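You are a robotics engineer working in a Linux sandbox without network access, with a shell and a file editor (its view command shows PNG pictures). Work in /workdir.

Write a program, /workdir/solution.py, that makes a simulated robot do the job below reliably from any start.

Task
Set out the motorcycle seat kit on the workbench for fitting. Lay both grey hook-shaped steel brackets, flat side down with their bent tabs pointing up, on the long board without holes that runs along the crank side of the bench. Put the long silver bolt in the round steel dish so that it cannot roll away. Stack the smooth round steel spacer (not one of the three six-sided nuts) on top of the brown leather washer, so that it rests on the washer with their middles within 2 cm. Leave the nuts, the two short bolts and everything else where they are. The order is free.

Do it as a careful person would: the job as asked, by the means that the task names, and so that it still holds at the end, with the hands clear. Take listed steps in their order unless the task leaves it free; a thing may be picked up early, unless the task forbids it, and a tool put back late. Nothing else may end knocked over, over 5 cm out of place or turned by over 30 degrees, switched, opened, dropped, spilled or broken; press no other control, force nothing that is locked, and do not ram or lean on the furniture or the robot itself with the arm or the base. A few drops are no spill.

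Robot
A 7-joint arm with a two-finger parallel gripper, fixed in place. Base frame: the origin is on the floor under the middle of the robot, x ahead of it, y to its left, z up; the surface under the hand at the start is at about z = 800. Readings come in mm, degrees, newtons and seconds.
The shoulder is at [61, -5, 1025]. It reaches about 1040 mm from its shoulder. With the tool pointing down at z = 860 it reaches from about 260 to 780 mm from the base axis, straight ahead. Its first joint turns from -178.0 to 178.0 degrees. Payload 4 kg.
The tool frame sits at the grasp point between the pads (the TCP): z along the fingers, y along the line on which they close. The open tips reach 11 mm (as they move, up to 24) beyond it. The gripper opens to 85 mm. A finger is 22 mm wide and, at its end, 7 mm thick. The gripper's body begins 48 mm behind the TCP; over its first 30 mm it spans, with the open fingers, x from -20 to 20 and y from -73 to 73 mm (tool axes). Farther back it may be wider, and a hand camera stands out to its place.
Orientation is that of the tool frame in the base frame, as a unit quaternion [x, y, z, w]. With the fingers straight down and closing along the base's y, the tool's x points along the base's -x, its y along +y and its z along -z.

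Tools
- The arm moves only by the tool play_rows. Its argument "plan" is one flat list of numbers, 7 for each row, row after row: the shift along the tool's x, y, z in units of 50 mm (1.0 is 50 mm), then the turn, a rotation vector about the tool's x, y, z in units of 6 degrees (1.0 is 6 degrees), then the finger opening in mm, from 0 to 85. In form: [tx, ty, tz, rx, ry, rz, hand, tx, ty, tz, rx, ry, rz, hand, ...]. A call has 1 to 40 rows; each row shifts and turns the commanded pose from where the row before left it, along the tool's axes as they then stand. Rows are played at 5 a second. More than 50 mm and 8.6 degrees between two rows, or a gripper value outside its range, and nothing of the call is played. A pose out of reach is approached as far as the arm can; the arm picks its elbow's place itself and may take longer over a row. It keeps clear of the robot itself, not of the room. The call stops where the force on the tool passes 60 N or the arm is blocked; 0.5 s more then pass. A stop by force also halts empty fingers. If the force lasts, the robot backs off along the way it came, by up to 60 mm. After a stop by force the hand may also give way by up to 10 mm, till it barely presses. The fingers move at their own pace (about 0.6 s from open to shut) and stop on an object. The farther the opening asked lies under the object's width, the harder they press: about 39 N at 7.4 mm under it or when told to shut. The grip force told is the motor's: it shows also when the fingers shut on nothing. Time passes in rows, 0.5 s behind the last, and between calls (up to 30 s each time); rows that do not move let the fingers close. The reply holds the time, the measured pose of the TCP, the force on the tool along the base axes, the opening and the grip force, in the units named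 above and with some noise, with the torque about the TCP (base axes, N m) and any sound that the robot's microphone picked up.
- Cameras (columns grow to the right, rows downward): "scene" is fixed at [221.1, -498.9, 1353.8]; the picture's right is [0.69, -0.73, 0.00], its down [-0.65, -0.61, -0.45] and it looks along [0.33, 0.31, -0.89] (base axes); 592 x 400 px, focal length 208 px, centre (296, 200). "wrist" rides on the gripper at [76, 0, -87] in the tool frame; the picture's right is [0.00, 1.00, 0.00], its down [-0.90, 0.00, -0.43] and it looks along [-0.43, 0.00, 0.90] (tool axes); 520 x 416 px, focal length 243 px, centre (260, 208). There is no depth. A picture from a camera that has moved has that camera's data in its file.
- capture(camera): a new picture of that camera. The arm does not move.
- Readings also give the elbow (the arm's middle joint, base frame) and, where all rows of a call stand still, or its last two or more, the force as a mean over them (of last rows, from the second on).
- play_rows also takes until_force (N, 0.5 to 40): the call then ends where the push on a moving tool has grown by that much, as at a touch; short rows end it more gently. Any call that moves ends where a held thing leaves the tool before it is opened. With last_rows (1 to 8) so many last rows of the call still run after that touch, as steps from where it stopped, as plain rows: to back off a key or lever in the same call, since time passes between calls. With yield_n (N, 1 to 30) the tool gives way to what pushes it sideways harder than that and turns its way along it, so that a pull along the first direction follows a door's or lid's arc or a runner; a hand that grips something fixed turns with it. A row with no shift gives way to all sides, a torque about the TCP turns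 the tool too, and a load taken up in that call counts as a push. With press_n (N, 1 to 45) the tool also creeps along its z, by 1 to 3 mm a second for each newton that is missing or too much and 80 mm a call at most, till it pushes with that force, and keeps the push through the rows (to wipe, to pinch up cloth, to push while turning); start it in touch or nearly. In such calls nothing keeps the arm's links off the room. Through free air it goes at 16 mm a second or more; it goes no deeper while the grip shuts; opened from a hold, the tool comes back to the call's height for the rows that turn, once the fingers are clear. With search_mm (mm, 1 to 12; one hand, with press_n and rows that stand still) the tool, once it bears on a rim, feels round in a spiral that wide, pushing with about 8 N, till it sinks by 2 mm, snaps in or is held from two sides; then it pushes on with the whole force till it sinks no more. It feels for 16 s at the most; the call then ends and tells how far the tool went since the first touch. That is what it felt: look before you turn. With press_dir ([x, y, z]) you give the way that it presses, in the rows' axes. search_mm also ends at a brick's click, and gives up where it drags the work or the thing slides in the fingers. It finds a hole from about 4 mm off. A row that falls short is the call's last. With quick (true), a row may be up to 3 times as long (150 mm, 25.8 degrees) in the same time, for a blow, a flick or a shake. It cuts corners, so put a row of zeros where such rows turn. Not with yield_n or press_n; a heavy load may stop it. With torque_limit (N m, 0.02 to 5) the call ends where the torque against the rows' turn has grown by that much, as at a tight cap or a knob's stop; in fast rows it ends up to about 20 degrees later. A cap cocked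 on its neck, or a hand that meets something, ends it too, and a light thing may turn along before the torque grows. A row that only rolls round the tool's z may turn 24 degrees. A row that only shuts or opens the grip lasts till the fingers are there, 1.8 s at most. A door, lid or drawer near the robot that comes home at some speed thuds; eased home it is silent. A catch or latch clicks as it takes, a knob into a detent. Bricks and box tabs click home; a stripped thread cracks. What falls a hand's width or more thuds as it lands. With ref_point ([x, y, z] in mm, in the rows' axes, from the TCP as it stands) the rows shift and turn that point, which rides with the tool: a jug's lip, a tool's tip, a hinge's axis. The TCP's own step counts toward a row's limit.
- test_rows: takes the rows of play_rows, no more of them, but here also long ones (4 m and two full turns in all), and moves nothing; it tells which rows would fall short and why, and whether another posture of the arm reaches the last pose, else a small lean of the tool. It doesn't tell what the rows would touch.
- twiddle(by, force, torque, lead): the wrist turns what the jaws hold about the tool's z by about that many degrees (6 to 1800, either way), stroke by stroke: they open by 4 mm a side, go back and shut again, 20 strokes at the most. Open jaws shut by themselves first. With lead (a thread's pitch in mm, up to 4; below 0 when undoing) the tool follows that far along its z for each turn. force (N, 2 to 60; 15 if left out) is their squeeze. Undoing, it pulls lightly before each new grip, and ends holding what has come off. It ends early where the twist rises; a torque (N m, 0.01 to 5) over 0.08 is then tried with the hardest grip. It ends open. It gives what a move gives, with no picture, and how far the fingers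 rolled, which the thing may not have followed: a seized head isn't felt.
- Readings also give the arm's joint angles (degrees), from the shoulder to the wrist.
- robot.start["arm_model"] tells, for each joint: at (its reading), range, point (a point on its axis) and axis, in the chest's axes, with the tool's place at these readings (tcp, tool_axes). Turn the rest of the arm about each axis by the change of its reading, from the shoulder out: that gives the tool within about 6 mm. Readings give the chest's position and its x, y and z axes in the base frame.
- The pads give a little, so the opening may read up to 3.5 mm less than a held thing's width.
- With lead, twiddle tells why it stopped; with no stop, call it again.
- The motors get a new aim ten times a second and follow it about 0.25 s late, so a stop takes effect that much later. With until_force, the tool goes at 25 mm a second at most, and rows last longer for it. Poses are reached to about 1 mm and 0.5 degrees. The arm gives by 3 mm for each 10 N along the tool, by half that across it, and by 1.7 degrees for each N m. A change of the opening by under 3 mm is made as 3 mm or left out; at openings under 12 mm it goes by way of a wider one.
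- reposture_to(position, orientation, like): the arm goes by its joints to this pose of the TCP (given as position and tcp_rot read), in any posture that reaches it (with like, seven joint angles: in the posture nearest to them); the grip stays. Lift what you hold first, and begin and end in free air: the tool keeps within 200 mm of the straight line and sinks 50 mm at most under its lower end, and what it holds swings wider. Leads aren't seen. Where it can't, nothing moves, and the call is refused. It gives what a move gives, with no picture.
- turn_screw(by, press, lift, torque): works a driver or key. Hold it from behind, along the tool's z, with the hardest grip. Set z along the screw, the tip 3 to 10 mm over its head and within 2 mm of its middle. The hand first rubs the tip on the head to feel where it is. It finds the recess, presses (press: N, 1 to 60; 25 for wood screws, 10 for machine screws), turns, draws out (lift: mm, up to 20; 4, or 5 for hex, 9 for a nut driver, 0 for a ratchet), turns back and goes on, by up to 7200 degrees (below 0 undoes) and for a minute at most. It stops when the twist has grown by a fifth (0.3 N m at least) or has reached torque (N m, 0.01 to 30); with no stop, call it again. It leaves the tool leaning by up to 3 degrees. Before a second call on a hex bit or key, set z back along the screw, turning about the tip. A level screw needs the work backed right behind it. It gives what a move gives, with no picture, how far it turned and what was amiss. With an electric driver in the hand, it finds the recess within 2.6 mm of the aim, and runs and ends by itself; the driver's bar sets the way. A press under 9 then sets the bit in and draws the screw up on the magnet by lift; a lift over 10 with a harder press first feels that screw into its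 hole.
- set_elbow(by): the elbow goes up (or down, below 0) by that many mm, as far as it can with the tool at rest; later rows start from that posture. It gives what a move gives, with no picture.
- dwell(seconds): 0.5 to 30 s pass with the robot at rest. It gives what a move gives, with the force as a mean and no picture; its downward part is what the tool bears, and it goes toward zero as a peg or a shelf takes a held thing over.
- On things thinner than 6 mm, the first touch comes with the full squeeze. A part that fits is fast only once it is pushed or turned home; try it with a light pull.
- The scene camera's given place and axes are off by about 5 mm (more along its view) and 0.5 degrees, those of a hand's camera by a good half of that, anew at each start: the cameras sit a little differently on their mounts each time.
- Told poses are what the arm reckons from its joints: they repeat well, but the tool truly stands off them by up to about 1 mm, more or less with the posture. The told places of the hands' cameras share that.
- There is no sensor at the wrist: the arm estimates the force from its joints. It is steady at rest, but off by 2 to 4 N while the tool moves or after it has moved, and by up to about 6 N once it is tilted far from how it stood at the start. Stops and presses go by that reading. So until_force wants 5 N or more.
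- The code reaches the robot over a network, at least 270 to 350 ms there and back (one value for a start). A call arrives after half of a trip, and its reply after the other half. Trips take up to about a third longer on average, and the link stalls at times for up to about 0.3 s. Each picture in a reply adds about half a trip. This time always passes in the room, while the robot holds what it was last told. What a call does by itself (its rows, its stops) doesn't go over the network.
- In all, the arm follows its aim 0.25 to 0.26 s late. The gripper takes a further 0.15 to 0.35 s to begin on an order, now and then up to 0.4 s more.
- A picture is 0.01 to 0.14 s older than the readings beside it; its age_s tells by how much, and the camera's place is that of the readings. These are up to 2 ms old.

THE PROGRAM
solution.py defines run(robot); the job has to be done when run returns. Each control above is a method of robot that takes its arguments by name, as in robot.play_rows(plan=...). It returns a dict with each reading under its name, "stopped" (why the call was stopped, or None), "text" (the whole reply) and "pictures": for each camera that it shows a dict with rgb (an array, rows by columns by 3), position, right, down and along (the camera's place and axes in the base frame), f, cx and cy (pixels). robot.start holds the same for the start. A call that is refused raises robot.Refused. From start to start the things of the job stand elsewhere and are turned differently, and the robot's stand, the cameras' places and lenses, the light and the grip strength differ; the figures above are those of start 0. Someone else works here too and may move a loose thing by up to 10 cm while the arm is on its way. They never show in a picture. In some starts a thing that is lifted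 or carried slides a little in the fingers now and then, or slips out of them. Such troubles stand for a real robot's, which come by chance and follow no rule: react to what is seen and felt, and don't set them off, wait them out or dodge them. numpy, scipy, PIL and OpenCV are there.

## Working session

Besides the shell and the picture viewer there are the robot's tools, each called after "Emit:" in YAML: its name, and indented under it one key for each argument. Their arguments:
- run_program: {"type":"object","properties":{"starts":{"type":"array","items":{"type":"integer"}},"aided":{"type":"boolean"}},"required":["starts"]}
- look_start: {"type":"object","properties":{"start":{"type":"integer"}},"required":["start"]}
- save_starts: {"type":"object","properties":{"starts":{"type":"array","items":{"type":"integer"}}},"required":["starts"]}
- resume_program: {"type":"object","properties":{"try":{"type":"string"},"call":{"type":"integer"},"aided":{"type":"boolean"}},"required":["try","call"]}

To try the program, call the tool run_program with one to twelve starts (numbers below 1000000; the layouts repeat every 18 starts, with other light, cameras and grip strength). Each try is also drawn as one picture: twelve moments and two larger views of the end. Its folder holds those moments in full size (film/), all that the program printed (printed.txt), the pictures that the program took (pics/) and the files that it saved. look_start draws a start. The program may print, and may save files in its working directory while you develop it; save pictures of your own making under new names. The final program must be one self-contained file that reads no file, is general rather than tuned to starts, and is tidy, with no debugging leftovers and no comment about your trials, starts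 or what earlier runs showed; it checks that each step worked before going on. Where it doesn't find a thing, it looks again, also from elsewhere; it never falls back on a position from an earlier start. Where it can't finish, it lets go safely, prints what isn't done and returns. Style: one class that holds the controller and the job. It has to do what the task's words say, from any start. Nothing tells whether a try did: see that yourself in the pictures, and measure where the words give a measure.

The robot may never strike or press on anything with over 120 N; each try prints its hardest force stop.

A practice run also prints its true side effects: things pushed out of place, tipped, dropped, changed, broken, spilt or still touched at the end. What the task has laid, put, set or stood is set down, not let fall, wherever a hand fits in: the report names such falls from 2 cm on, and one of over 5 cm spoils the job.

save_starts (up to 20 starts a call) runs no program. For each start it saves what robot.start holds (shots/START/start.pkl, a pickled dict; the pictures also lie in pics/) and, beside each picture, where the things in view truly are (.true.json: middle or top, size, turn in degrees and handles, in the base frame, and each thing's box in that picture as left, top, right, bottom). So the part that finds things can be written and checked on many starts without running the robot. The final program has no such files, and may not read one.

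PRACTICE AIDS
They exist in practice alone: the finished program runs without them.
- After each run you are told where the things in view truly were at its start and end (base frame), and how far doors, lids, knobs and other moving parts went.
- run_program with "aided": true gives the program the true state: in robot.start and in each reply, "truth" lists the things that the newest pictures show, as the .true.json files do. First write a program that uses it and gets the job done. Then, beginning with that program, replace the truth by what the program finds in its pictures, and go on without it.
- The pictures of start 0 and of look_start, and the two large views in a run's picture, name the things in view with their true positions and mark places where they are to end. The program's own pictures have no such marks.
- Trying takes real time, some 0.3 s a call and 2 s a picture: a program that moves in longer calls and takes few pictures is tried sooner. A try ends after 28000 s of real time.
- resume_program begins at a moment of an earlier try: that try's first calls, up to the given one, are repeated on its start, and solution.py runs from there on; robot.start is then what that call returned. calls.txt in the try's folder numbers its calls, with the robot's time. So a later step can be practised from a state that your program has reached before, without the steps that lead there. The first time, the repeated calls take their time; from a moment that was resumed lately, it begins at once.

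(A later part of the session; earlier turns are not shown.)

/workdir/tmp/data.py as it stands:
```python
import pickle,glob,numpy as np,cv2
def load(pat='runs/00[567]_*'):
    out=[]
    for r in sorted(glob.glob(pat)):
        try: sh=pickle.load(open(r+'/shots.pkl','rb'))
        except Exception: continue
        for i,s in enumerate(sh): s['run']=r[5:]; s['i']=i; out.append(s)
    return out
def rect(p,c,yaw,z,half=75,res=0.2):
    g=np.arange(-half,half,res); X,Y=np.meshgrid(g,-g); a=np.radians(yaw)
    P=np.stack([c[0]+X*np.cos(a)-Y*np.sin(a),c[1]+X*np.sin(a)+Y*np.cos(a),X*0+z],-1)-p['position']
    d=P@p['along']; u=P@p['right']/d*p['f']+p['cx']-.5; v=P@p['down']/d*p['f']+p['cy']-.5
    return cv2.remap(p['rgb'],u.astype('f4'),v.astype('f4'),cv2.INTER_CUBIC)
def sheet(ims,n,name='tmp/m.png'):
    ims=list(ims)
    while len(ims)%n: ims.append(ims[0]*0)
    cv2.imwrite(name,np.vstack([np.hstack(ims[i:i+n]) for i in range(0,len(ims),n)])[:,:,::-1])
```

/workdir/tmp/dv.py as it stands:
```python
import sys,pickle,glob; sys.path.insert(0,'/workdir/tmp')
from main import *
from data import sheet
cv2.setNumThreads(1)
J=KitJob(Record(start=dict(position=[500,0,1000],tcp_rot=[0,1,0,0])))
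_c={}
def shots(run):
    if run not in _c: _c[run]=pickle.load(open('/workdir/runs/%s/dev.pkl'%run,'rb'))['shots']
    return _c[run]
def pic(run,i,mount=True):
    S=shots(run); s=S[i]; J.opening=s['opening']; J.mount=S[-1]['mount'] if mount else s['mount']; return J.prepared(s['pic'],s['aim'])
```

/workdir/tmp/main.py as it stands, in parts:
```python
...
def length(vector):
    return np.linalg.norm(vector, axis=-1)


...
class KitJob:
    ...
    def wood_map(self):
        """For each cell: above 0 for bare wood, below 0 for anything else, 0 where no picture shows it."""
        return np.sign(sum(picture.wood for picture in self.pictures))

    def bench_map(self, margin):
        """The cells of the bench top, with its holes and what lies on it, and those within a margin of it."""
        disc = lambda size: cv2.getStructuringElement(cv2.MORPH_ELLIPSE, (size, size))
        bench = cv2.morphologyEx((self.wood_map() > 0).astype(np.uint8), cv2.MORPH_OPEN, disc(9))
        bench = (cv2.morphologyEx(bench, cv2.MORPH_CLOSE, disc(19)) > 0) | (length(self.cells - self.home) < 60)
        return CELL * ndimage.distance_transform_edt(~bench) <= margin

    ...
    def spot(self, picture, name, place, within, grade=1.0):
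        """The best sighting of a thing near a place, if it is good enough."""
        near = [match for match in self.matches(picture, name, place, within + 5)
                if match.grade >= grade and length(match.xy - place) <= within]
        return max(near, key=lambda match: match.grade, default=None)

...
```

Emit:
run_program:
  starts: [36,37,38,39,40,41,42,43,44,45,46,47]
  aided: true

```text
start 36: the program ran to its end; ended at 532 s after 261 calls; force stops 0; side effects: none; picture: runs/015_start36/film.png
truly, at the start (base frame, mm): right seat bracket middle [343.0, -310.0, 816.0], turned 92.0 degrees; bench front strip top [847.0, 90.0, 800.0], turned 180.0 degrees; left seat bracket middle [587.0, -282.0, 816.0], turned 180.0 degrees; long bolt middle [587.0, -334.0, 806.0], turned -78.0 degrees; steel parts dish middle [282.0, -487.0, 821.0], turned 3.0 degrees; leather washer middle [668.0, -458.0, 803.0], turned -15.0 degrees; vice jaw middle [583.0, -176.0, 789.0], slid to 0.0 (shut -2.0, open 65.0); zip bag middle [588.0, -387.0, 800.0], its own corners [[644.0, -250.0, 800.0], [493.0, -274.0, 801.0], [531.0, -519.0, 801.0], [682.0, -495.0, 803.0]], 100% lying open; lock nut middle [588.0, -389.0, 805.0], turned -160.0 degrees; lock nut middle [608.0, -388.0, 805.0], turned -142.0 degrees; lock nut middle [632.0, -385.0, 805.0], turned -172.0 degrees
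truly, at the end (base frame, mm): right seat bracket middle [344.0, 62.0, 816.0], turned -139.0 degrees; bench front strip top [847.0, 90.0, 800.0], turned 180.0 degrees; left seat bracket middle [596.0, 59.0, 816.0], turned -59.0 degrees; long bolt middle [283.0, -484.0, 819.0], turned -155.0 degrees; steel parts dish middle [282.0, -487.0, 821.0], turned 3.0 degrees; steel spacer middle [668.0, -457.0, 810.0], turned -15.0 degrees; leather washer middle [668.0, -458.0, 803.0], turned -15.0 degrees; short bolt middle [621.0, -423.0, 806.0], turned -149.0 degrees; short bolt middle [641.0, -419.0, 806.0], turned -150.0 degrees; lock nut middle [608.0, -388.0, 805.0], turned -142.0 degrees; lock nut middle [632.0, -385.0, 805.0], turned -172.0 degrees; lock nut middle [588.0, -389.0, 805.0], turned -160.0 degrees; zip bag middle [588.0, -387.0, 801.0], its own corners [[644.0, -250.0, 801.0], [493.0, -274.0, 801.0], [531.0, -519.0, 801.0], [682.0, -495.0, 803.0]], 100% lying open; bench dog middle [677.0, -609.0, 796.0], turned 178.0 degrees; bench dog middle [499.0, -612.0, 796.0], turned -179.0 degrees; vice jaw middle [583.0, -176.0, 789.0], slid to 0.0 (shut -2.0, open 65.0)
truly, parts that move: vice jaw slides from -2 (shut) to 65 (open) mm: 0 at the start, 0 to 0 on the way, 0 at the end; right vice crank turns from -144 (shut) to 4680 (open) degrees: 0 at the start, 0 to 0 on the way, 0 at the end; left vice crank turns from -144 (shut) to 4680 (open) degrees: 0 at the start, 0 to 0 on the way, 0 at the end
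The kit is set out.
pics 102 cpu 68

start 37: the program ran to its end; ended at 725 s after 403 calls; force stops 0; side effects: none; picture: runs/015_start37/film.png
truly, at the start (base frame, mm): right seat bracket middle [421.0, -497.0, 816.0], turned 3.0 degrees; bench front strip top [896.0, -60.0, 800.0], turned 180.0 degrees; left seat bracket middle [637.0, -432.0, 816.0], turned 180.0 degrees; long bolt middle [636.0, -484.0, 806.0], turned -78.0 degrees; steel parts dish middle [400.0, -640.0, 821.0], turned 180.0 degrees; vice jaw middle [633.0, -326.0, 789.0], slid to 0.0 (shut -2.0, open 65.0); right vice crank middle [318.0, -3.0, 739.0], turned to 0.0 degrees (shut -144.0, open 4680.0); zip bag middle [638.0, -537.0, 800.0], its own corners [[694.0, -400.0, 800.0], [543.0, -424.0, 801.0], [581.0, -669.0, 801.0], [732.0, -645.0, 801.0]], 100% lying open; lock nut middle [638.0, -539.0, 805.0], turned -160.0 degrees; lock nut middle [658.0, -538.0, 805.0], turned -142.0 degrees
truly, at the end (base frame, mm): right seat bracket middle [419.0, -93.0, 816.0], turned 16.0 degrees; bench front strip top [896.0, -60.0, 800.0], turned 180.0 degrees; left seat bracket middle [639.0, -91.0, 816.0], turned -77.0 degrees; long bolt middle [636.0, -484.0, 806.0], turned -78.0 degrees; steel parts dish middle [400.0, -640.0, 821.0], turned 180.0 degrees; steel spacer middle [586.0, -542.0, 810.0], turned 86.0 degrees; leather washer middle [588.0, -542.0, 803.0], turned 143.0 degrees; lock nut middle [638.0, -539.0, 805.0], turned -160.0 degrees; zip bag middle [638.0, -537.0, 800.0], its own corners [[694.0, -400.0, 801.0], [543.0, -424.0, 801.0], [581.0, -669.0, 801.0], [732.0, -645.0, 801.0]], 100% lying open; lock nut middle [658.0, -538.0, 805.0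], turned -142.0 degrees; lock nut middle [682.0, -535.0, 805.0], turned -172.0 degrees; short bolt middle [671.0, -573.0, 806.0], turned -149.0 degrees; short bolt middle [691.0, -569.0, 806.0], turned -150.0 degrees; vice jaw middle [633.0, -326.0, 789.0], slid to 0.0 (shut -2.0, open 65.0); bench dog middle [549.0, -762.0, 796.0], turned -179.0 degrees; bench dog middle [727.0, -759.0, 796.0], turned 178.0 degrees
truly, parts that move: vice jaw slides from -2 (shut) to 65 (open) mm: 0 at the start, 0 to 0 on the way, 0 at the end; right vice crank turns from -144 (shut) to 4680 (open) degrees: 0 at the start, 0 to 0 on the way, 0 at the end; left vice crank turns from -144 (shut) to 4680 (open) degrees: 0 at the start, 0 to 0 on the way, 0 at the end
Not done: the long bolt is not seen at its place (dish).
pics 181 cpu 140

start 38: the program ran to its end; ended at 235 s after 102 calls; force stops 0; side effects: none; picture: runs/015_start38/film.png
truly, at the start (base frame, mm): right seat bracket middle [490.0, -469.0, 816.0], turned -180.0 degrees; bench front strip top [897.0, -60.0, 800.0], turned 180.0 degrees; left seat bracket middle [637.0, -431.0, 816.0], turned 180.0 degrees; long bolt middle [637.0, -484.0, 806.0], turned -78.0 degrees; steel parts dish middle [354.0, -630.0, 821.0], turned 95.0 degrees; steel spacer middle [390.0, -440.0, 805.0], turned 72.0 degrees; leather washer middle [605.0, -601.0, 803.0], turned -133.0 degrees
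truly, at the end (base frame, mm): right seat bracket middle [477.0, -88.0, 816.0], turned -162.0 degrees; bench front strip top [897.0, -60.0, 800.0], turned 180.0 degrees; left seat bracket middle [641.0, -89.0, 816.0], turned -77.0 degrees; long bolt middle [354.0, -631.0, 819.0], turned -155.0 degrees; steel parts dish middle [354.0, -630.0, 821.0], turned 95.0 degrees; steel spacer middle [605.0, -600.0, 810.0], turned 73.0 degrees; leather washer middle [606.0, -601.0, 803.0], turned -133.0 degrees; lock nut middle [638.0, -538.0, 805.0], turned -160.0 degrees; zip bag middle [638.0, -536.0, 800.0], its own corners [[692.0, -399.0, 801.0], [541.0, -425.0, 801.0], [582.0, -669.0, 801.0], [733.0, -644.0, 801.0]], 100% lying open; lock nut middle [658.0, -537.0, 805.0], turned -142.0 degrees; short bolt middle [671.0, -572.0, 806.0], turned -149.0 degrees; lock nut middle [682.0, -534.0, 805.0], turned -172.0 degrees; short bolt middle [691.0, -569.0, 806.0], turned -149.0 degrees; bench dog middle [549.0, -761.0, 796.0], turned -179.0 degrees; bench dog middle [727.0, -759.0, 796.0], turned 178.0 degrees; vice jaw middle [633.0, -326.0, 789.0], slid to 0.0 (shut -2.0, open 65.0)
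truly, parts that move: vice jaw slides from -2 (shut) to 65 (open) mm: 0 at the start, 0 to 0 on the way, 0 at the end; right vice crank turns from -144 (shut) to 4680 (open) degrees: 0 at the start, 0 to 0 on the way, 0 at the end
The kit is set out.
pics 26 cpu 43

start 39: the program ran to its end; ended at 256 s after 102 calls; force stops 0; side effects: none; picture: runs/015_start39/film.png
truly, at the start (base frame, mm): right seat bracket middle [694.0, -163.0, 816.0], turned -137.0 degrees; bench front strip top [310.0, 346.0, 800.0], turned -90.0 degrees; left seat bracket middle [681.0, 87.0, 816.0], turned -90.0 degrees; long bolt middle [734.0, 86.0, 806.0], turned 12.0 degrees; steel parts dish middle [862.0, -114.0, 821.0], turned 4.0 degrees; steel spacer middle [774.0, -259.0, 805.0], turned 99.0 degrees; leather washer middle [860.0, 80.0, 803.0], turned 116.0 degrees; vice jaw middle [576.0, 83.0, 789.0], slid to 0.0 (shut -2.0, open 65.0); zip bag middle [786.0, 88.0, 800.0], its own corners [[650.0, 144.0, 801.0], [674.0, -7.0, 801.0], [918.0, 31.0, 801.0], [895.0, 182.0, 801.0]], 100% lying open; lock nut middle [789.0, 88.0, 805.0], turned -70.0 degrees; lock nut middle [788.0, 108.0, 805.0], turned -52.0 degrees; lock nut middle [785.0, 132.0, 805.0], turned -82.0 degrees
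truly, at the end (base frame, mm): left seat bracket middle [341.0, 300.0, 816.0], turned -19.0 degrees; long bolt middle [861.0, -115.0, 819.0], turned -98.0 degrees; steel parts dish middle [862.0, -114.0, 821.0], turned 4.0 degrees; steel spacer middle [861.0, 79.0, 810.0], turned 117.0 degrees; leather washer middle [860.0, 80.0, 803.0], turned 116.0 degrees; lock nut middle [789.0, 88.0, 805.0], turned -70.0 degrees; lock nut middle [788.0, 108.0, 805.0], turned -52.0 degrees; zip bag middle [786.0, 88.0, 801.0], its own corners [[650.0, 144.0, 801.0], [674.0, -7.0, 801.0], [919.0, 31.0, 802.0], [895.0, 182.0, 801.0]], 100% lying open; short bolt middle [822.0, 121.0, 806.0], turned -59.0 degrees; lock nut middle [784.0, 132.0, 805.0], turned -82.0 degrees; short bolt middle [819.0, 141.0, 806.0], turned -59.0 degrees; bench dog middle [1011.0, -1.0, 796.0], turned -89.0 degrees; bench dog middle [1009.0, 177.0, 796.0], turned -92.0 degrees; vice jaw middle [576.0, 83.0, 789.0], slid to 0.0 (shut -2.0, open 65.0); bench dog middle [1009.0, -212.0, 796.0], turned -87.0 degrees
truly, parts that move: vice jaw slides from -2 (shut) to 65 (open) mm: 0 at the start, 0 to 0 on the way, 0 at the end; left vice crank turns from -144 (shut) to 4680 (open) degrees: 0 at the start, 0 to 0 on the way, 0 at the end; right vice crank turns from -144 (shut) to 4680 (open) degrees: 0 at the start, 0 to 0 on the way, 0 at the end
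The kit is set out.
pics 26 cpu 44

start 40: the program ran to its end; ended at 1155 s after 516 calls; force stops 0; side effects: none; picture: runs/015_start40/film.png
truly, at the start (base frame, mm): right seat bracket middle [705.0, -48.0, 816.0], turned -9.0 degrees; bench front strip top [310.0, 346.0, 800.0], turned -90.0 degrees; left seat bracket middle [681.0, 87.0, 816.0], turned -90.0 degrees; long bolt middle [734.0, 86.0, 806.0], turned 12.0 degrees; steel parts dish middle [877.0, -157.0, 821.0], turned 105.0 degrees; leather washer middle [899.0, 71.0, 803.0], turned 178.0 degrees; vice jaw middle [576.0, 83.0, 789.0], slid to 0.0 (shut -2.0, open 65.0); zip bag middle [786.0, 88.0, 800.0], its own corners [[650.0, 144.0, 801.0], [674.0, -7.0, 801.0], [918.0, 31.0, 801.0], [895.0, 182.0, 801.0]], 100% lying open; lock nut middle [789.0, 88.0, 805.0], turned -70.0 degrees; lock nut middle [788.0, 108.0, 805.0], turned -52.0 degrees; right vice crank middle [253.0, -232.0, 739.0], turned to 0.0 degrees (shut -144.0, open 4680.0); short bolt middle [822.0, 121.0, 806.0], turned -59.0 degrees
truly, at the end (base frame, mm): right seat bracket middle [330.0, -101.0, 816.0], turned 9.0 degrees; bench front strip top [310.0, 346.0, 800.0], turned -90.0 degrees; left seat bracket middle [343.0, 62.0, 816.0], turned -55.0 degrees; long bolt middle [875.0, -156.0, 819.0], turned 79.0 degrees; steel parts dish middle [877.0, -157.0, 821.0], turned 105.0 degrees; leather washer middle [899.0, 71.0, 803.0], turned 178.0 degrees; lock nut middle [789.0, 88.0, 805.0], turned -70.0 degrees; zip bag middle [786.0, 88.0, 800.0], its own corners [[650.0, 144.0, 801.0], [674.0, -7.0, 801.0], [918.0, 31.0, 801.0], [895.0, 182.0, 801.0]], 100% lying open; lock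 nut middle [788.0, 108.0, 805.0], turned -52.0 degrees; short bolt middle [823.0, 121.0, 806.0], turned -59.0 degrees; bench dog middle [1011.0, -1.0, 796.0], turned -89.0 degrees; lock nut middle [785.0, 132.0, 805.0], turned -82.0 degrees; short bolt middle [819.0, 141.0, 806.0], turned -60.0 degrees; bench dog middle [1009.0, -212.0, 796.0], turned -87.0 degrees; vice jaw middle [576.0, 83.0, 789.0], slid to 0.0 (shut -2.0, open 65.0); bench dog middle [1009.0, 177.0, 796.0], turned -92.0 degrees
truly, parts that move: vice jaw slides from -2 (shut) to 65 (open) mm: 0 at the start, 0 to 0 on the way, 0 at the end; right vice crank turns from -144 (shut) to 4680 (open) degrees: 0 at the start, 0 to 0 on the way, 0 at the end; left vice crank turns from -144 (shut) to 4680 (open) degrees: 0 at the start, 0 to 0 on the way, 0 at the end
Not done: the long bolt is not seen at its place (dish).
Not done: the spacer is not seen at its place (washer).
pics 239 cpu 285

start 41: the program ran to its end; ended at 1087 s after 576 calls; force stops 0; side effects: washer was pushed out of place; picture: runs/015_start41/film.png
truly, at the start (base frame, mm): right seat bracket middle [400.0, -483.0, 816.0], turned -88.0 degrees; bench front strip top [896.0, -60.0, 800.0], turned 180.0 degrees; left seat bracket middle [637.0, -432.0, 816.0], turned 180.0 degrees; long bolt middle [636.0, -484.0, 806.0], turned -78.0 degrees; steel parts dish middle [400.0, -640.0, 821.0], turned 180.0 degrees; steel spacer middle [505.0, -528.0, 805.0], turned -94.0 degrees; leather washer middle [582.0, -575.0, 803.0], turned -59.0 degrees; vice jaw middle [633.0, -326.0, 789.0], slid to 0.0 (shut -2.0, open 65.0)
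truly, at the end (base frame, mm): right seat bracket middle [440.0, -92.0, 816.0], turned 16.0 degrees; bench front strip top [896.0, -60.0, 800.0], turned 180.0 degrees; left seat bracket middle [624.0, -90.0, 816.0], turned -76.0 degrees; long bolt middle [637.0, -484.0, 806.0], turned -78.0 degrees; steel parts dish middle [400.0, -640.0, 821.0], turned 180.0 degrees; leather washer middle [586.0, -551.0, 803.0], turned -116.0 degrees; right vice crank middle [318.0, -3.0, 739.0], turned to 0.0 degrees (shut -144.0, open 4680.0); vice jaw middle [633.0, -326.0, 789.0], slid to -0.0 (shut -2.0, open 65.0)
truly, parts that move: vice jaw slides from -2 (shut) to 65 (open) mm: 0 at the start, 0 to 0 on the way, -0 at the end; right vice crank turns from -144 (shut) to 4680 (open) degrees: 0 at the start, 0 to 0 on the way, 0 at the end; left vice crank turns from -144 (shut) to 4680 (open) degrees: 0 at the start, 0 to 0 on the way, 0 at the end
Not done: the long bolt is not seen at its place (dish).
Not done: the spacer is not seen at its place (washer).
pics 234 cpu 185

start 42: the program ran to its end; ended at 227 s after 102 calls; force stops 0; side effects: none; picture: runs/015_start42/film.png
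truly, at the start (base frame, mm): right seat bracket middle [47.0, -348.0, 816.0], turned 137.0 degrees; bench front strip top [733.0, -464.0, 800.0], turned 135.0 degrees; left seat bracket middle [287.0, -543.0, 816.0], turned 135.0 degrees; long bolt middle [250.0, -580.0, 806.0], turned -123.0 degrees; steel parts dish middle [1.0, -503.0, 821.0], turned 133.0 degrees; steel spacer middle [105.0, -564.0, 805.0], turned 94.0 degrees; leather washer middle [170.0, -728.0, 803.0], turned 75.0 degrees; lock nut middle [211.0, -620.0, 805.0], turned 155.0 degrees; bench dog middle [-156.0, -564.0, 796.0], turned 138.0 degrees; zip bag middle [213.0, -618.0, 800.0], its own corners [[349.0, -562.0, 800.0], [226.0, -471.0, 801.0], [80.0, -671.0, 801.0], [203.0, -762.0, 801.0]], 100% lying open; short bolt middle [211.0, -667.0, 806.0], turned 166.0 degrees; bench dog middle [-9.0, -715.0, 796.0], turned 136.0 degrees; short bolt middle [228.0, -679.0, 806.0], turned 165.0 degrees; vice jaw middle [359.0, -466.0, 789.0], slid to 0.0 (shut -2.0, open 65.0)
truly, at the end (base frame, mm): right seat bracket middle [351.0, -107.0, 816.0], turned -171.0 degrees; bench front strip top [733.0, -464.0, 800.0], turned 135.0 degrees; left seat bracket middle [527.0, -300.0, 816.0], turned 78.0 degrees; long bolt middle [2.0, -502.0, 819.0], turned 173.0 degrees; steel parts dish middle [1.0, -503.0, 821.0], turned 133.0 degrees; steel spacer middle [170.0, -728.0, 810.0], turned 88.0 degrees; leather washer middle [170.0, -729.0, 803.0], turned 75.0 degrees; short bolt middle [211.0, -667.0, 806.0], turned 166.0 degrees; short bolt middle [228.0, -679.0, 806.0], turned 165.0 degrees; lock nut middle [211.0, -620.0, 805.0], turned 155.0 degrees; lock nut middle [226.0, -633.0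, 805.0], turned 173.0 degrees; zip bag middle [213.0, -618.0, 800.0], its own corners [[349.0, -562.0, 801.0], [226.0, -471.0, 801.0], [80.0, -671.0, 801.0], [203.0, -762.0, 801.0]], 100% lying open; lock nut middle [246.0, -648.0, 805.0], turned 143.0 degrees; bench dog middle [119.0, -839.0, 796.0], turned 133.0 degrees; bench dog middle [-9.0, -715.0, 796.0], turned 136.0 degrees; vice jaw middle [359.0, -466.0, 789.0], slid to 0.0 (shut -2.0, open 65.0)
truly, parts that move: vice jaw slides from -2 (shut) to 65 (open) mm: 0 at the start, 0 to 0 on the way, 0 at the end; right vice crank turns from -144 (shut) to 4680 (open) degrees: 0 at the start, 0 to 0 on the way, 0 at the end; left vice crank turns from -144 (shut) to 4680 (open) degrees: 0 at the start, 0 to 0 on the way, 0 at the end
The kit is set out.
pics 26 cpu 42

start 43: the program ran to its end; ended at 221 s after 98 calls; force stops 0; side effects: none; picture: runs/015_start43/film.png
truly, at the start (base frame, mm): right seat bracket middle [425.0, -440.0, 816.0], turned 100.0 degrees; bench front strip top [896.0, -60.0, 800.0], turned 180.0 degrees; left seat bracket middle [637.0, -432.0, 816.0], turned 180.0 degrees; long bolt middle [636.0, -484.0, 806.0], turned -78.0 degrees; steel parts dish middle [400.0, -640.0, 821.0], turned 180.0 degrees; right vice crank middle [318.0, -3.0, 739.0], turned to -0.0 degrees (shut -144.0, open 4680.0)
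truly, at the end (base frame, mm): right seat bracket middle [435.0, -38.0, 816.0], turned -156.0 degrees; bench front strip top [896.0, -60.0, 800.0], turned 180.0 degrees; left seat bracket middle [586.0, -103.0, 816.0], turned -77.0 degrees; long bolt middle [400.0, -641.0, 819.0], turned -152.0 degrees; steel parts dish middle [400.0, -640.0, 821.0], turned 180.0 degrees; steel spacer middle [667.0, -503.0, 810.0], turned -32.0 degrees; leather washer middle [669.0, -503.0, 803.0], turned 180.0 degrees; lock nut middle [637.0, -539.0, 805.0], turned -160.0 degrees; zip bag middle [638.0, -537.0, 800.0], its own corners [[694.0, -400.0, 801.0], [543.0, -424.0, 801.0], [581.0, -669.0, 801.0], [732.0, -645.0, 801.0]], 100% lying open; lock nut middle [658.0, -538.0, 805.0], turned -142.0 degrees; lock nut middle [682.0, -535.0, 805.0], turned -172.0 degrees; short bolt middle [671.0, -573.0, 806.0], turned -149.0 degrees; short bolt middle [691.0, -569.0, 806.0], turned -150.0 degrees; vice jaw middle [633.0, -326.0, 789.0], slid to -0.0 (shut -2.0, open 65.0); bench dog middle [549.0, -762.0, 796.0], turned -179.0 degrees; bench dog middle [727.0, -759.0, 796.0], turned 178.0 degrees
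truly, parts that move: right vice crank turns from -144 (shut) to 4680 (open) degrees: -0 at the start, -0 to -0 on the way, -0 at the end; vice jaw slides from -2 (shut) to 65 (open) mm: -0 at the start, -0 to -0 on the way, -0 at the end; left vice crank turns from -144 (shut) to 4680 (open) degrees: -0 at the start, -0 to -0 on the way, -0 at the end
The kit is set out.
pics 24 cpu 38

start 44: the program ran to its end; ended at 258 s after 102 calls; force stops 0; side effects: none; picture: runs/015_start44/film.png
truly, at the start (base frame, mm): right seat bracket middle [739.0, -171.0, 816.0], turned 170.0 degrees; bench front strip top [310.0, 346.0, 800.0], turned -90.0 degrees; left seat bracket middle [681.0, 87.0, 816.0], turned -90.0 degrees; long bolt middle [734.0, 86.0, 806.0], turned 12.0 degrees; steel parts dish middle [890.0, -150.0, 821.0], turned -90.0 degrees; steel spacer middle [673.0, -254.0, 805.0], turned -175.0 degrees; leather washer middle [841.0, 67.0, 803.0], turned 118.0 degrees; vice jaw middle [576.0, 83.0, 789.0], slid to 0.0 (shut -2.0, open 65.0)
truly, at the end (base frame, mm): left seat bracket middle [333.0, 91.0, 816.0], turned -49.0 degrees; long bolt middle [891.0, -151.0, 819.0], turned -100.0 degrees; steel parts dish middle [890.0, -150.0, 821.0], turned -90.0 degrees; steel spacer middle [841.0, 67.0, 810.0], turned 156.0 degrees; leather washer middle [841.0, 68.0, 803.0], turned 114.0 degrees; lock nut middle [789.0, 88.0, 805.0], turned -70.0 degrees; zip bag middle [786.0, 88.0, 801.0], its own corners [[650.0, 144.0, 801.0], [674.0, -7.0, 801.0], [918.0, 31.0, 802.0], [895.0, 182.0, 801.0]], 100% lying open; lock nut middle [788.0, 108.0, 805.0], turned -52.0 degrees; lock nut middle [785.0, 132.0, 805.0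], turned -82.0 degrees; short bolt middle [822.0, 121.0, 806.0], turned -59.0 degrees; short bolt middle [819.0, 141.0, 806.0], turned -60.0 degrees; vice jaw middle [576.0, 83.0, 789.0], slid to 0.0 (shut -2.0, open 65.0); bench dog middle [1011.0, -1.0, 796.0], turned -89.0 degrees; bench dog middle [1009.0, -212.0, 796.0], turned -87.0 degrees; bench dog middle [1009.0, 379.0, 796.0], turned -90.0 degrees
truly, parts that move: vice jaw slides from -2 (shut) to 65 (open) mm: 0 at the start, 0 to 0 on the way, 0 at the end; left vice crank turns from -144 (shut) to 4680 (open) degrees: 0 at the start, 0 to 0 on the way, 0 at the end; right vice crank turns from -144 (shut) to 4680 (open) degrees: 0 at the start, 0 to 0 on the way, 0 at the end
The kit is set out.
pics 26 cpu 42

start 45: the program ran to its end; ended at 974 s after 500 calls; force stops 0; side effects: none; picture: runs/015_start45/film.png
truly, at the start (base frame, mm): right seat bracket middle [728.0, -104.0, 816.0], turned 69.0 degrees; bench front strip top [310.0, 346.0, 800.0], turned -90.0 degrees; left seat bracket middle [681.0, 87.0, 816.0], turned -90.0 degrees; long bolt middle [734.0, 86.0, 806.0], turned 12.0 degrees; steel parts dish middle [891.0, -126.0, 821.0], turned 6.0 degrees; left vice crank middle [253.0, 399.0, 739.0], turned to 0.0 degrees (shut -144.0, open 4680.0); vice jaw middle [576.0, 83.0, 789.0], slid to 0.0 (shut -2.0, open 65.0); marker cap middle [505.0, 615.0, 810.0], turned 5.0 degrees
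truly, at the end (base frame, mm): right seat bracket middle [333.0, 209.0, 816.0], turned 67.0 degrees; bench front strip top [310.0, 346.0, 800.0], turned -90.0 degrees; left seat bracket middle [341.0, -41.0, 816.0], turned -75.0 degrees; long bolt middle [734.0, 87.0, 806.0], turned 12.0 degrees; steel parts dish middle [891.0, -126.0, 821.0], turned 6.0 degrees; marker pen middle [500.0, 666.0, 809.0], turned 5.0 degrees; sanding block middle [525.0, 805.0, 815.0], turned -82.0 degrees; marker cap middle [505.0, 615.0, 810.0], turned 5.0 degrees; sponge middle [680.0, 815.0, 816.0]
truly, parts that move: left vice crank turns from -144 (shut) to 4680 (open) degrees: 0 at the start, 0 to 0 on the way, 0 at the end; vice jaw slides from -2 (shut) to 65 (open) mm: 0 at the start, 0 to 0 on the way, 0 at the end; right vice crank turns from -144 (shut) to 4680 (open) degrees: 0 at the start, 0 to 0 on the way, 0 at the end
Not done: the long bolt is not seen at its place (dish).
Not done: the spacer is not seen at its place (washer).
pics 235 cpu 210

start 46: the program ran to its end; ended at 909 s after 483 calls; force stops 0; side effects: none; picture: runs/015_start46/film.png
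truly, at the start (base frame, mm): right seat bracket middle [719.0, -10.0, 816.0], turned -90.0 degrees; bench front strip top [310.0, 396.0, 800.0], turned -90.0 degrees; left seat bracket middle [681.0, 137.0, 816.0], turned -90.0 degrees; long bolt middle [734.0, 136.0, 806.0], turned 12.0 degrees; steel parts dish middle [890.0, -100.0, 821.0], turned -90.0 degrees; steel spacer middle [776.0, -93.0, 805.0], turned -138.0 degrees; leather washer middle [873.0, 115.0, 803.0], turned 17.0 degrees; vice jaw middle [576.0, 133.0, 789.0], slid to 0.0 (shut -2.0, open 65.0); right vice crank middle [253.0, -182.0, 739.0], turned to 0.0 degrees (shut -144.0, open 4680.0)
truly, at the end (base frame, mm): right seat bracket middle [280.0, -27.0, 816.0], turned -147.0 degrees; bench front strip top [310.0, 396.0, 800.0], turned -90.0 degrees; left seat bracket middle [338.0, 258.0, 816.0], turned -23.0 degrees; long bolt middle [734.0, 137.0, 806.0], turned 12.0 degrees; steel parts dish middle [890.0, -100.0, 821.0], turned -90.0 degrees; marker pen middle [500.0, 716.0, 809.0], turned 5.0 degrees; sanding block middle [525.0, 855.0, 815.0], turned -82.0 degrees; marker cap middle [505.0, 665.0, 810.0], turned 5.0 degrees; left vice crank middle [253.0, 449.0, 739.0], turned to 0.0 degrees (shut -144.0, open 4680.0)
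truly, parts that move: vice jaw slides from -2 (shut) to 65 (open) mm: 0 at the start, 0 to 0 on the way, 0 at the end; right vice crank turns from -144 (shut) to 4680 (open) degrees: 0 at the start, 0 to 0 on the way, 0 at the end; left vice crank turns from -144 (shut) to 4680 (open) degrees: 0 at the start, 0 to 0 on the way, 0 at the end
Not done: the long bolt is not seen at its place (dish).
Not done: the spacer is not seen at its place (washer).
pics 224 cpu 188

start 47: the program ran to its end; ended at 240 s after 100 calls; force stops 0; side effects: none; picture: runs/015_start47/film.png
truly, at the start (base frame, mm): right seat bracket middle [677.0, -2.0, 816.0], turned 87.0 degrees; bench front strip top [310.0, 396.0, 800.0], turned -90.0 degrees; left seat bracket middle [681.0, 137.0, 816.0], turned -90.0 degrees; long bolt middle [734.0, 137.0, 806.0], turned 12.0 degrees; steel parts dish middle [844.0, -100.0, 821.0], turned 77.0 degrees; steel spacer middle [702.0, -193.0, 805.0], turned -173.0 degrees; leather washer middle [753.0, 169.0, 803.0], turned -90.0 degrees; left vice crank middle [253.0, 449.0, 739.0], turned to 0.0 degrees (shut -144.0, open 4680.0); vice jaw middle [576.0, 133.0, 789.0], slid to 0.0 (shut -2.0, open 65.0); thirteen millimetre socket middle [600.0, 575.0, 814.0], turned -90.0 degrees
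truly, at the end (base frame, mm): right seat bracket middle [339.0, -62.0, 816.0], turned 18.0 degrees; bench front strip top [310.0, 396.0, 800.0], turned -90.0 degrees; left seat bracket middle [339.0, 210.0, 816.0], turned -30.0 degrees; steel parts dish middle [844.0, -100.0, 821.0], turned 77.0 degrees; steel spacer middle [753.0, 168.0, 810.0], turned -145.0 degrees; leather washer middle [753.0, 169.0, 803.0], turned -91.0 degrees; lock nut middle [788.0, 158.0, 805.0], turned -52.0 degrees; lock nut middle [785.0, 183.0, 805.0], turned -82.0 degrees; lock nut middle [789.0, 138.0, 805.0], turned -70.0 degrees; zip bag middle [786.0, 138.0, 800.0], its own corners [[650.0, 195.0, 801.0], [673.0, 44.0, 801.0], [918.0, 81.0, 801.0], [895.0, 232.0, 801.0]], 100% lying open; short bolt middle [823.0, 171.0, 806.0], turned -59.0 degrees; short bolt middle [820.0, 191.0, 806.0], turned -59.0 degrees; vice jaw middle [576.0, 133.0, 789.0], slid to 0.0 (shut -2.0, open 65.0); bench dog middle [1009.0, 227.0, 796.0], turned -92.0 degrees; bench dog middle [1012.0, 49.0, 796.0], turned -89.0 degrees; thirteen millimetre spanner middle [750.0, 562.0, 804.0], turned -4.0 degrees
truly, parts that move: left vice crank turns from -144 (shut) to 4680 (open) degrees: 0 at the start, 0 to 0 on the way, 0 at the end; vice jaw slides from -2 (shut) to 65 (open) mm: 0 at the start, 0 to 0 on the way, 0 at the end; right vice crank turns from -144 (shut) to 4680 (open) degrees: 0 at the start, 0 to 0 on the way, 0 at the end
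The kit is set out.
pics 26 cpu 42
```

```bash
cd /workdir; python3 tmp/sum.py 015 | cut -c1-330; for s in 37 45; do echo == $s; grep -v "\. look" runs/015_start$s/log.txt | head -24 | cut -c1-160;  sed -n '/locate long bolt/,+8p' runs/015_start$s/log.txt | head -9; done
```

```text
015_start36 pics 102 cpu 68 ming 1.14 spot 0.82 td 0.0,1.6,0.0,-2.2,0.0,1.6,0.0,0.0 straighten 2 short short notfound:spacer short short short short notfound:spacer notinplace:spacer nospot:washer
015_start37 pics 181 cpu 140 ming 1.09 spot 0.83 td 0.0,-0.2,0.0,1.0,0.0,0.0 straighten 1 notfound:dish notfound:dish nospot:washer short short notfound:dish notinplace:long notfound:dish short nospot:washer short
015_start38 pics 26 cpu 43 ming 1.45 spot 1.32 td 0.0,0.9,0.0,-0.7,0.0,0.0,0.0,0.0 straighten 1 nospot:washer nospot:washer
015_start39 pics 26 cpu 44 ming 1.46 spot 1.23 td 0.0,1.6,0.0,0.5,0.0,-0.3,0.0,0.0 straighten 1 nospot:washer nospot:washer
015_start40 pics 239 cpu 285 ming 1.15 spot 1.41 td 0.0,-1.0,0.0,-0.9,0.0,-0.2 straighten 1 notfound:dish notfound:washer nospot:bolt nospot:bolt notinplace:long notfound:long notfound:washer nospot:bolt nospot:bolt notinplace:long nospot:long pickfail:long nospot:long pickfail:long notfound:long notinplace:spacer notfound:washe
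015_start41 pics 234 cpu 185 ming 1.14 spot 1.04 td 0.0,0.0,-0.0,0.0,0.0,0.1,0.0,0.0,0.0,0.0,0.0,0.0,0.0,0.0,0.0,0.0 straighten 2 notfound:dish SLIP pickfail:narrow SLIP deliverfail notfound:dish nospot:washer notinplace:spacer nospot:washer notinplace:spacer nospot:washer notinplace:spacer nospot:washer notinplace:spacer notinp
015_start42 pics 26 cpu 42 ming 1.54 spot 1.00 td 0.0,0.9,0.0,-0.9,0.0,-0.3,0.0,0.0 straighten 1 nospot:washer nospot:washer
015_start43 pics 24 cpu 38 ming 1.50 spot 1.53 td 0.0,-0.4,0.0,1.4,0.0,0.0,0.0,-1.5 straighten 1 nospot:washer notinplace:wide nospot:washer
015_start44 pics 26 cpu 42 ming 1.44 spot 1.08 td 0.0,-1.1,0.0,0.5,0.0,0.6,0.0,0.0 straighten 1 nospot:washer nospot:washer
015_start45 pics 235 cpu 210 ming 1.33 spot 1.37 td 0.0,1.1,0.0,0.8 straighten 2 notfound:dish short short short notfound:washer notfound:spacer notfound:dish notfound:washer notfound:dish notinplace:long notfound:dish notinplace:spacer notfound:washer
015_start46 pics 224 cpu 188 ming 1.32 spot 1.41 td 0.0,0.6,0.0,0.7 straighten 3 notfound:dish short short notfound:washer notfound:dish notfound:washer notfound:dish notinplace:long short short short notfound:dish notinplace:spacer notfound:washer
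015_start47 pics 26 cpu 42 ming 1.47 spot 1.52 td 0.0,1.2,0.0,0.2,0.0,0.0,0.0 straighten 1 SLIP deliverfail nospot:washer nospot:washer
== 37
. straighten = None 
. find_board = True 
> locate dish t=21
< locate dish = False None
> locate narrow bracket t=156
< locate narrow bracket = True <[640.6, -435.2] y181 g1.36 s1.00>
> locate wide bracket t=188
< locate wide bracket = True <[424.2, -498.1] y3 g1.49 s1.00>
> locate long bolt t=191
< locate long bolt = True <[640.4, -487.0] y11 g1.32 s1.00>
> locate washer t=191
< locate washer = True <[590.4, -540.2] y6 g1.09 s1.00>
> locate spacer t=230
< locate spacer = True <[510.3, -537.9] y3 g1.10 s1.00>
. calibrate = None [1.9, 2.6, 5.2, 0.1, -0.2, -0.1]
> set_out narrow bracket t=248
 . find_board = True 
 . goal_for narrow bracket = [640.0, -90.0] 
 > pick narrow bracket [640.0, -90.0] t=248
  . plan_grip narrow bracket [640.0, -90.0] = ([601.8, -453.6, 828.1, 244.1, 15.0, 0.0],35.0) 
  . spot pic51 narrow bracket [640.6, -435.2] 12 0.7 = <[637.4, -432.6] y181 g1.49 s0.82> 
  . feel_down [598.4, -450.5, 828.1, 243.3, 15.0, 0.0] 50 = 0.0 
 < pick narrow bracket [640.0, -90.0] = True 
 > deliver [640.0, -90.0] t=266
> locate long bolt t=191
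< locate long bolt = True <[640.4, -487.0] y11 g1.32 s1.00>
> locate washer t=191
 . look [589.7, -543.7] 195.0 0 = pic46 
 . look [750.0, -540.0] 190.0 = pic47 
 . look [563.2, -520.9] 195.0 50 = pic48 
< locate washer = True <[590.4, -540.2] y6 g1.09 s1.00>
> locate spacer t=230
< locate spacer = True <[510.3, -537.9] y3 g1.10 s1.00>
== 45
. straighten = None 
. find_board = True 
> locate dish t=30
< locate dish = False None
> locate narrow bracket t=169
< locate narrow bracket = True <[684.7, 88.1] y271 g1.37 s1.00>
> locate wide bracket t=204
< locate wide bracket = True <[725.8, -104.4] y67 g1.58 s1.00>
> locate long bolt t=207
< locate long bolt = True <[733.9, 87.0] y100 g1.33 s1.00>
> locate washer t=207
 . follow [202.2, -227.6, 992.3, -58.0, 20.0, 0.0] = False  w85.2 f0 [203.1, -227.0, 988.2][-16.3, -19.7, 29.4, 135.0, 19.3, 44.1, -23.7]
 . follow [202.2, -227.6, 992.3, -58.0, 20.0, 0.0] = False  w85.2 f0 [203.1, -227.0, 988.2][-16.3, -19.7, 29.4, 135.0, 19.3, 44.1, -23.7]
 . follow [202.2, -227.6, 1000.0, -58.0, 20.0, 0.0] = False  w85.2 f0 [203.2, -227.2, 996.1][-16.4, -20.5, 28.7, 133.8, 19.1, 46.0, -23.8]
 . straighten = None 
< locate washer = False None
> locate spacer t=319
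< locate spacer = False None
. calibrate = None [-1.3, 3.3, -2.9, 0.0, 0.1, 0.1]
> set_out narrow bracket t=360
 . find_board = True 
 . goal_for narrow bracket = [340.0, -40.0] 
 > pick narrow bracket [340.0, -40.0] t=360
  . plan_grip narrow bracket [340.0, -40.0] = ([705.0, 48.3, 826.0, 333.9, 0.0, 0.0],41.0) 
> locate long bolt t=207
< locate long bolt = True <[733.9, 87.0] y100 g1.33 s1.00>
> locate washer t=207
 . follow [202.2, -227.6, 992.3, -58.0, 20.0, 0.0] = False  w85.2 f0 [203.1, -227.0, 988.2][-16.3, -19.7, 29.4, 135.0, 19.3, 44.1, -23.7]
 . follow [202.2, -227.6, 992.3, -58.0, 20.0, 0.0] = False  w85.2 f0 [203.1, -227.0, 988.2][-16.3, -19.7, 29.4, 135.0, 19.3, 44.1, -23.7]
 . follow [202.2, -227.6, 1000.0, -58.0, 20.0, 0.0] = False  w85.2 f0 [203.2, -227.2, 996.1][-16.4, -20.5, 28.7, 133.8, 19.1, 46.0, -23.8]
 . straighten = None 
 . look [210.0, -240.0] 300.0 = pic47 
 . look [590.0, -170.0] 190.0 = pic48 
```

```bash
cd /workdir; sed -n '1,14p' runs/015_start45/log.txt; sed -n '1,12p' runs/015_start37/log.txt; cat > tmp/t4.py <<'E'
import dv; from dv import *
ims=[]
for run in ('015_start37','015_start40','015_start41','015_start45','015_start46','015_start36'):
    S=shots(run); c=np.array(S[-1]['truth']['steel parts dish']['centre'][:2])
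    i=min((i for i,s in enumerate(S[:50]) if s['pic']['position'][2]<1150),key=lambda i:length(np.array(S[i]['pic']['position'][:2])-c))
    o=[]
    for k in range(i+1):
        m=J.spot(pic(run,k),'dish',c,20,-9); o.append('%d:%.2f'%(S[k]['pic']['position'][2]-800,m.grade) if m else '')
    print(run,i,*o); ims.append(np.asarray(S[i]['pic']['rgb'],np.uint8)); dv._c.clear()
cv2.imwrite('/workdir/tmp/m.png',np.vstack([np.hstack(ims[:3]),np.hstack(ims[3:])])[...,::-1])
E
python3 tmp/t4.py
```

```text
. straighten = None 
. look [352.8, 294.2] 470.0 = pic0 
. look [520.0, -130.0] 470.0 = pic1 
. look [580.0, 520.0] 470.0 = pic2 
. look [190.0, 770.0] 470.0 = pic3 
. look [250.0, -210.0] 470.0 = pic4 
. find_board = True 
> locate dish t=30
 . look [123.4, 167.2] 232.0 0 = pic5 
 . look [390.0, 320.0] 300.0 = pic6 
 . look [424.5, 157.5] 232.0 0 = pic7 
 . look [570.0, 530.0] 300.0 = pic8 
 . look [538.8, 396.3] 232.0 0 = pic9 
 . look [686.3, 101.7] 232.0 0 = pic10 
. straighten = None 
. look [515.4, -170.4] 470.0 = pic0 
. look [410.0, 30.0] 470.0 = pic1 
. look [270.0, -380.0] 470.0 = pic2 
. look [860.0, -180.0] 470.0 = pic3 
. find_board = True 
> locate dish t=21
 . look [520.0, -170.0] 300.0 = pic4 
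 . look [633.5, -442.8] 232.0 0 = pic5 
 . look [430.0, -10.0] 300.0 = pic6 
 . look [810.0, -130.0] 300.0 = pic7 
 . look [336.3, -160.5] 232.0 0 = pic8 
015_start37 45   469:1.05                        232:0.52   232:0.40        299:1.26        195:0.43
015_start40 47                                                
015_start41 32 470:0.93   471:1.15                232:0.54   233:1.05        233:0.40  233:1.39
015_start45 46  469:0.57                        300:0.64                     
015_start46 45                                              
015_start36 5 470:1.10   470:1.48  232:1.47
```

View /workdir/tmp/m.png

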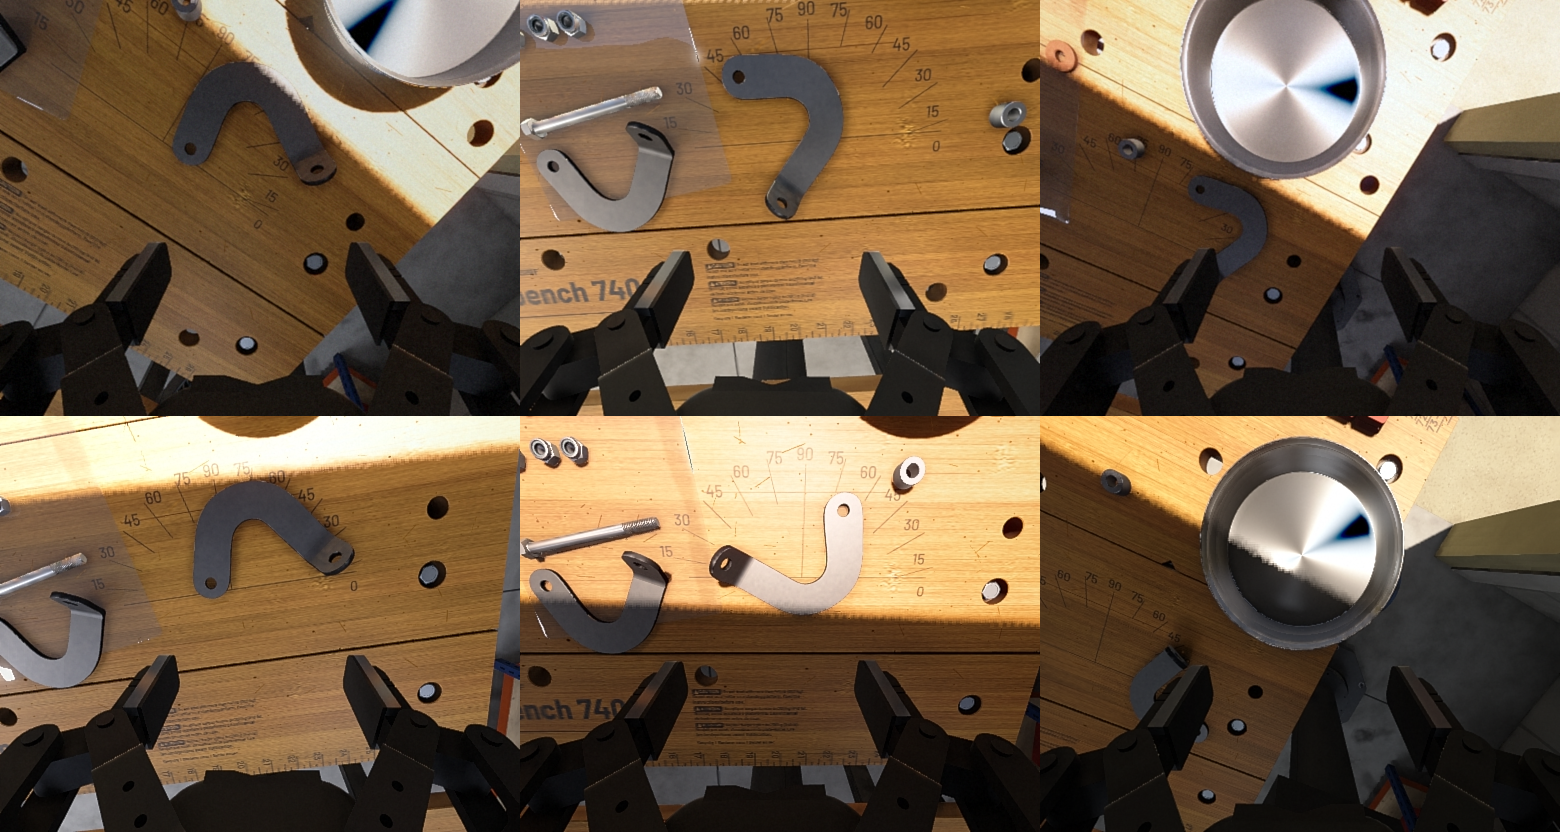

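```bash
cd /workdir; cat > tmp/t4.py <<'E'
import dv,re; from dv import *
ims=[];ov=[]
for run in ('015_start37','015_start40','015_start41','015_start45','015_start46','015_start36'):
    S=shots(run); T=S[-1]['truth']; n=sum(s['pic']['position'][2]>1200 for s in S[:12])
    J.pictures=[pic(run,k,False) for k in range(n)]; J.home=S[0]['aim']
    w=J.wood_map(); im=np.zeros(w.shape+(3,),np.uint8); im[w>0]=(200,150,60); im[w<0]=(70,70,70); b=J.bench_map(0); im[b&(w<=0)]=(60,120,200)
    im=cv2.resize(im,None,fx=2,fy=2,interpolation=cv2.INTER_NEAREST)
    px=lambda xy:tuple(int(v) for v in (np.array(xy[:2])+1200)/5)
    for k in('steel parts dish','leather washer','steel spacer'):
        if k in T: cv2.circle(im,px(T[k]['centre']),12 if 'dish' in k else 4,(255,0,0),2)
    for p in J.pictures: cv2.drawMarker(im,px(p.aim),(0,255,0),markerSize=8)
    ims.append(im[40:440,160:480]); c=np.array(T['steel parts dish']['centre'][:2])
    k=min(range(n),key=lambda k:length(S[k]['aim']-c)); ov.append(cv2.resize(np.asarray(S[k]['pic']['rgb'],np.uint8),(320,256))); dv._c.clear()
cv2.imwrite('/workdir/tmp/m.png',np.vstack([np.hstack(ims),np.hstack(ov)])[...,::-1])
E
python3 tmp/t4.py
```

```text
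(no output)
```

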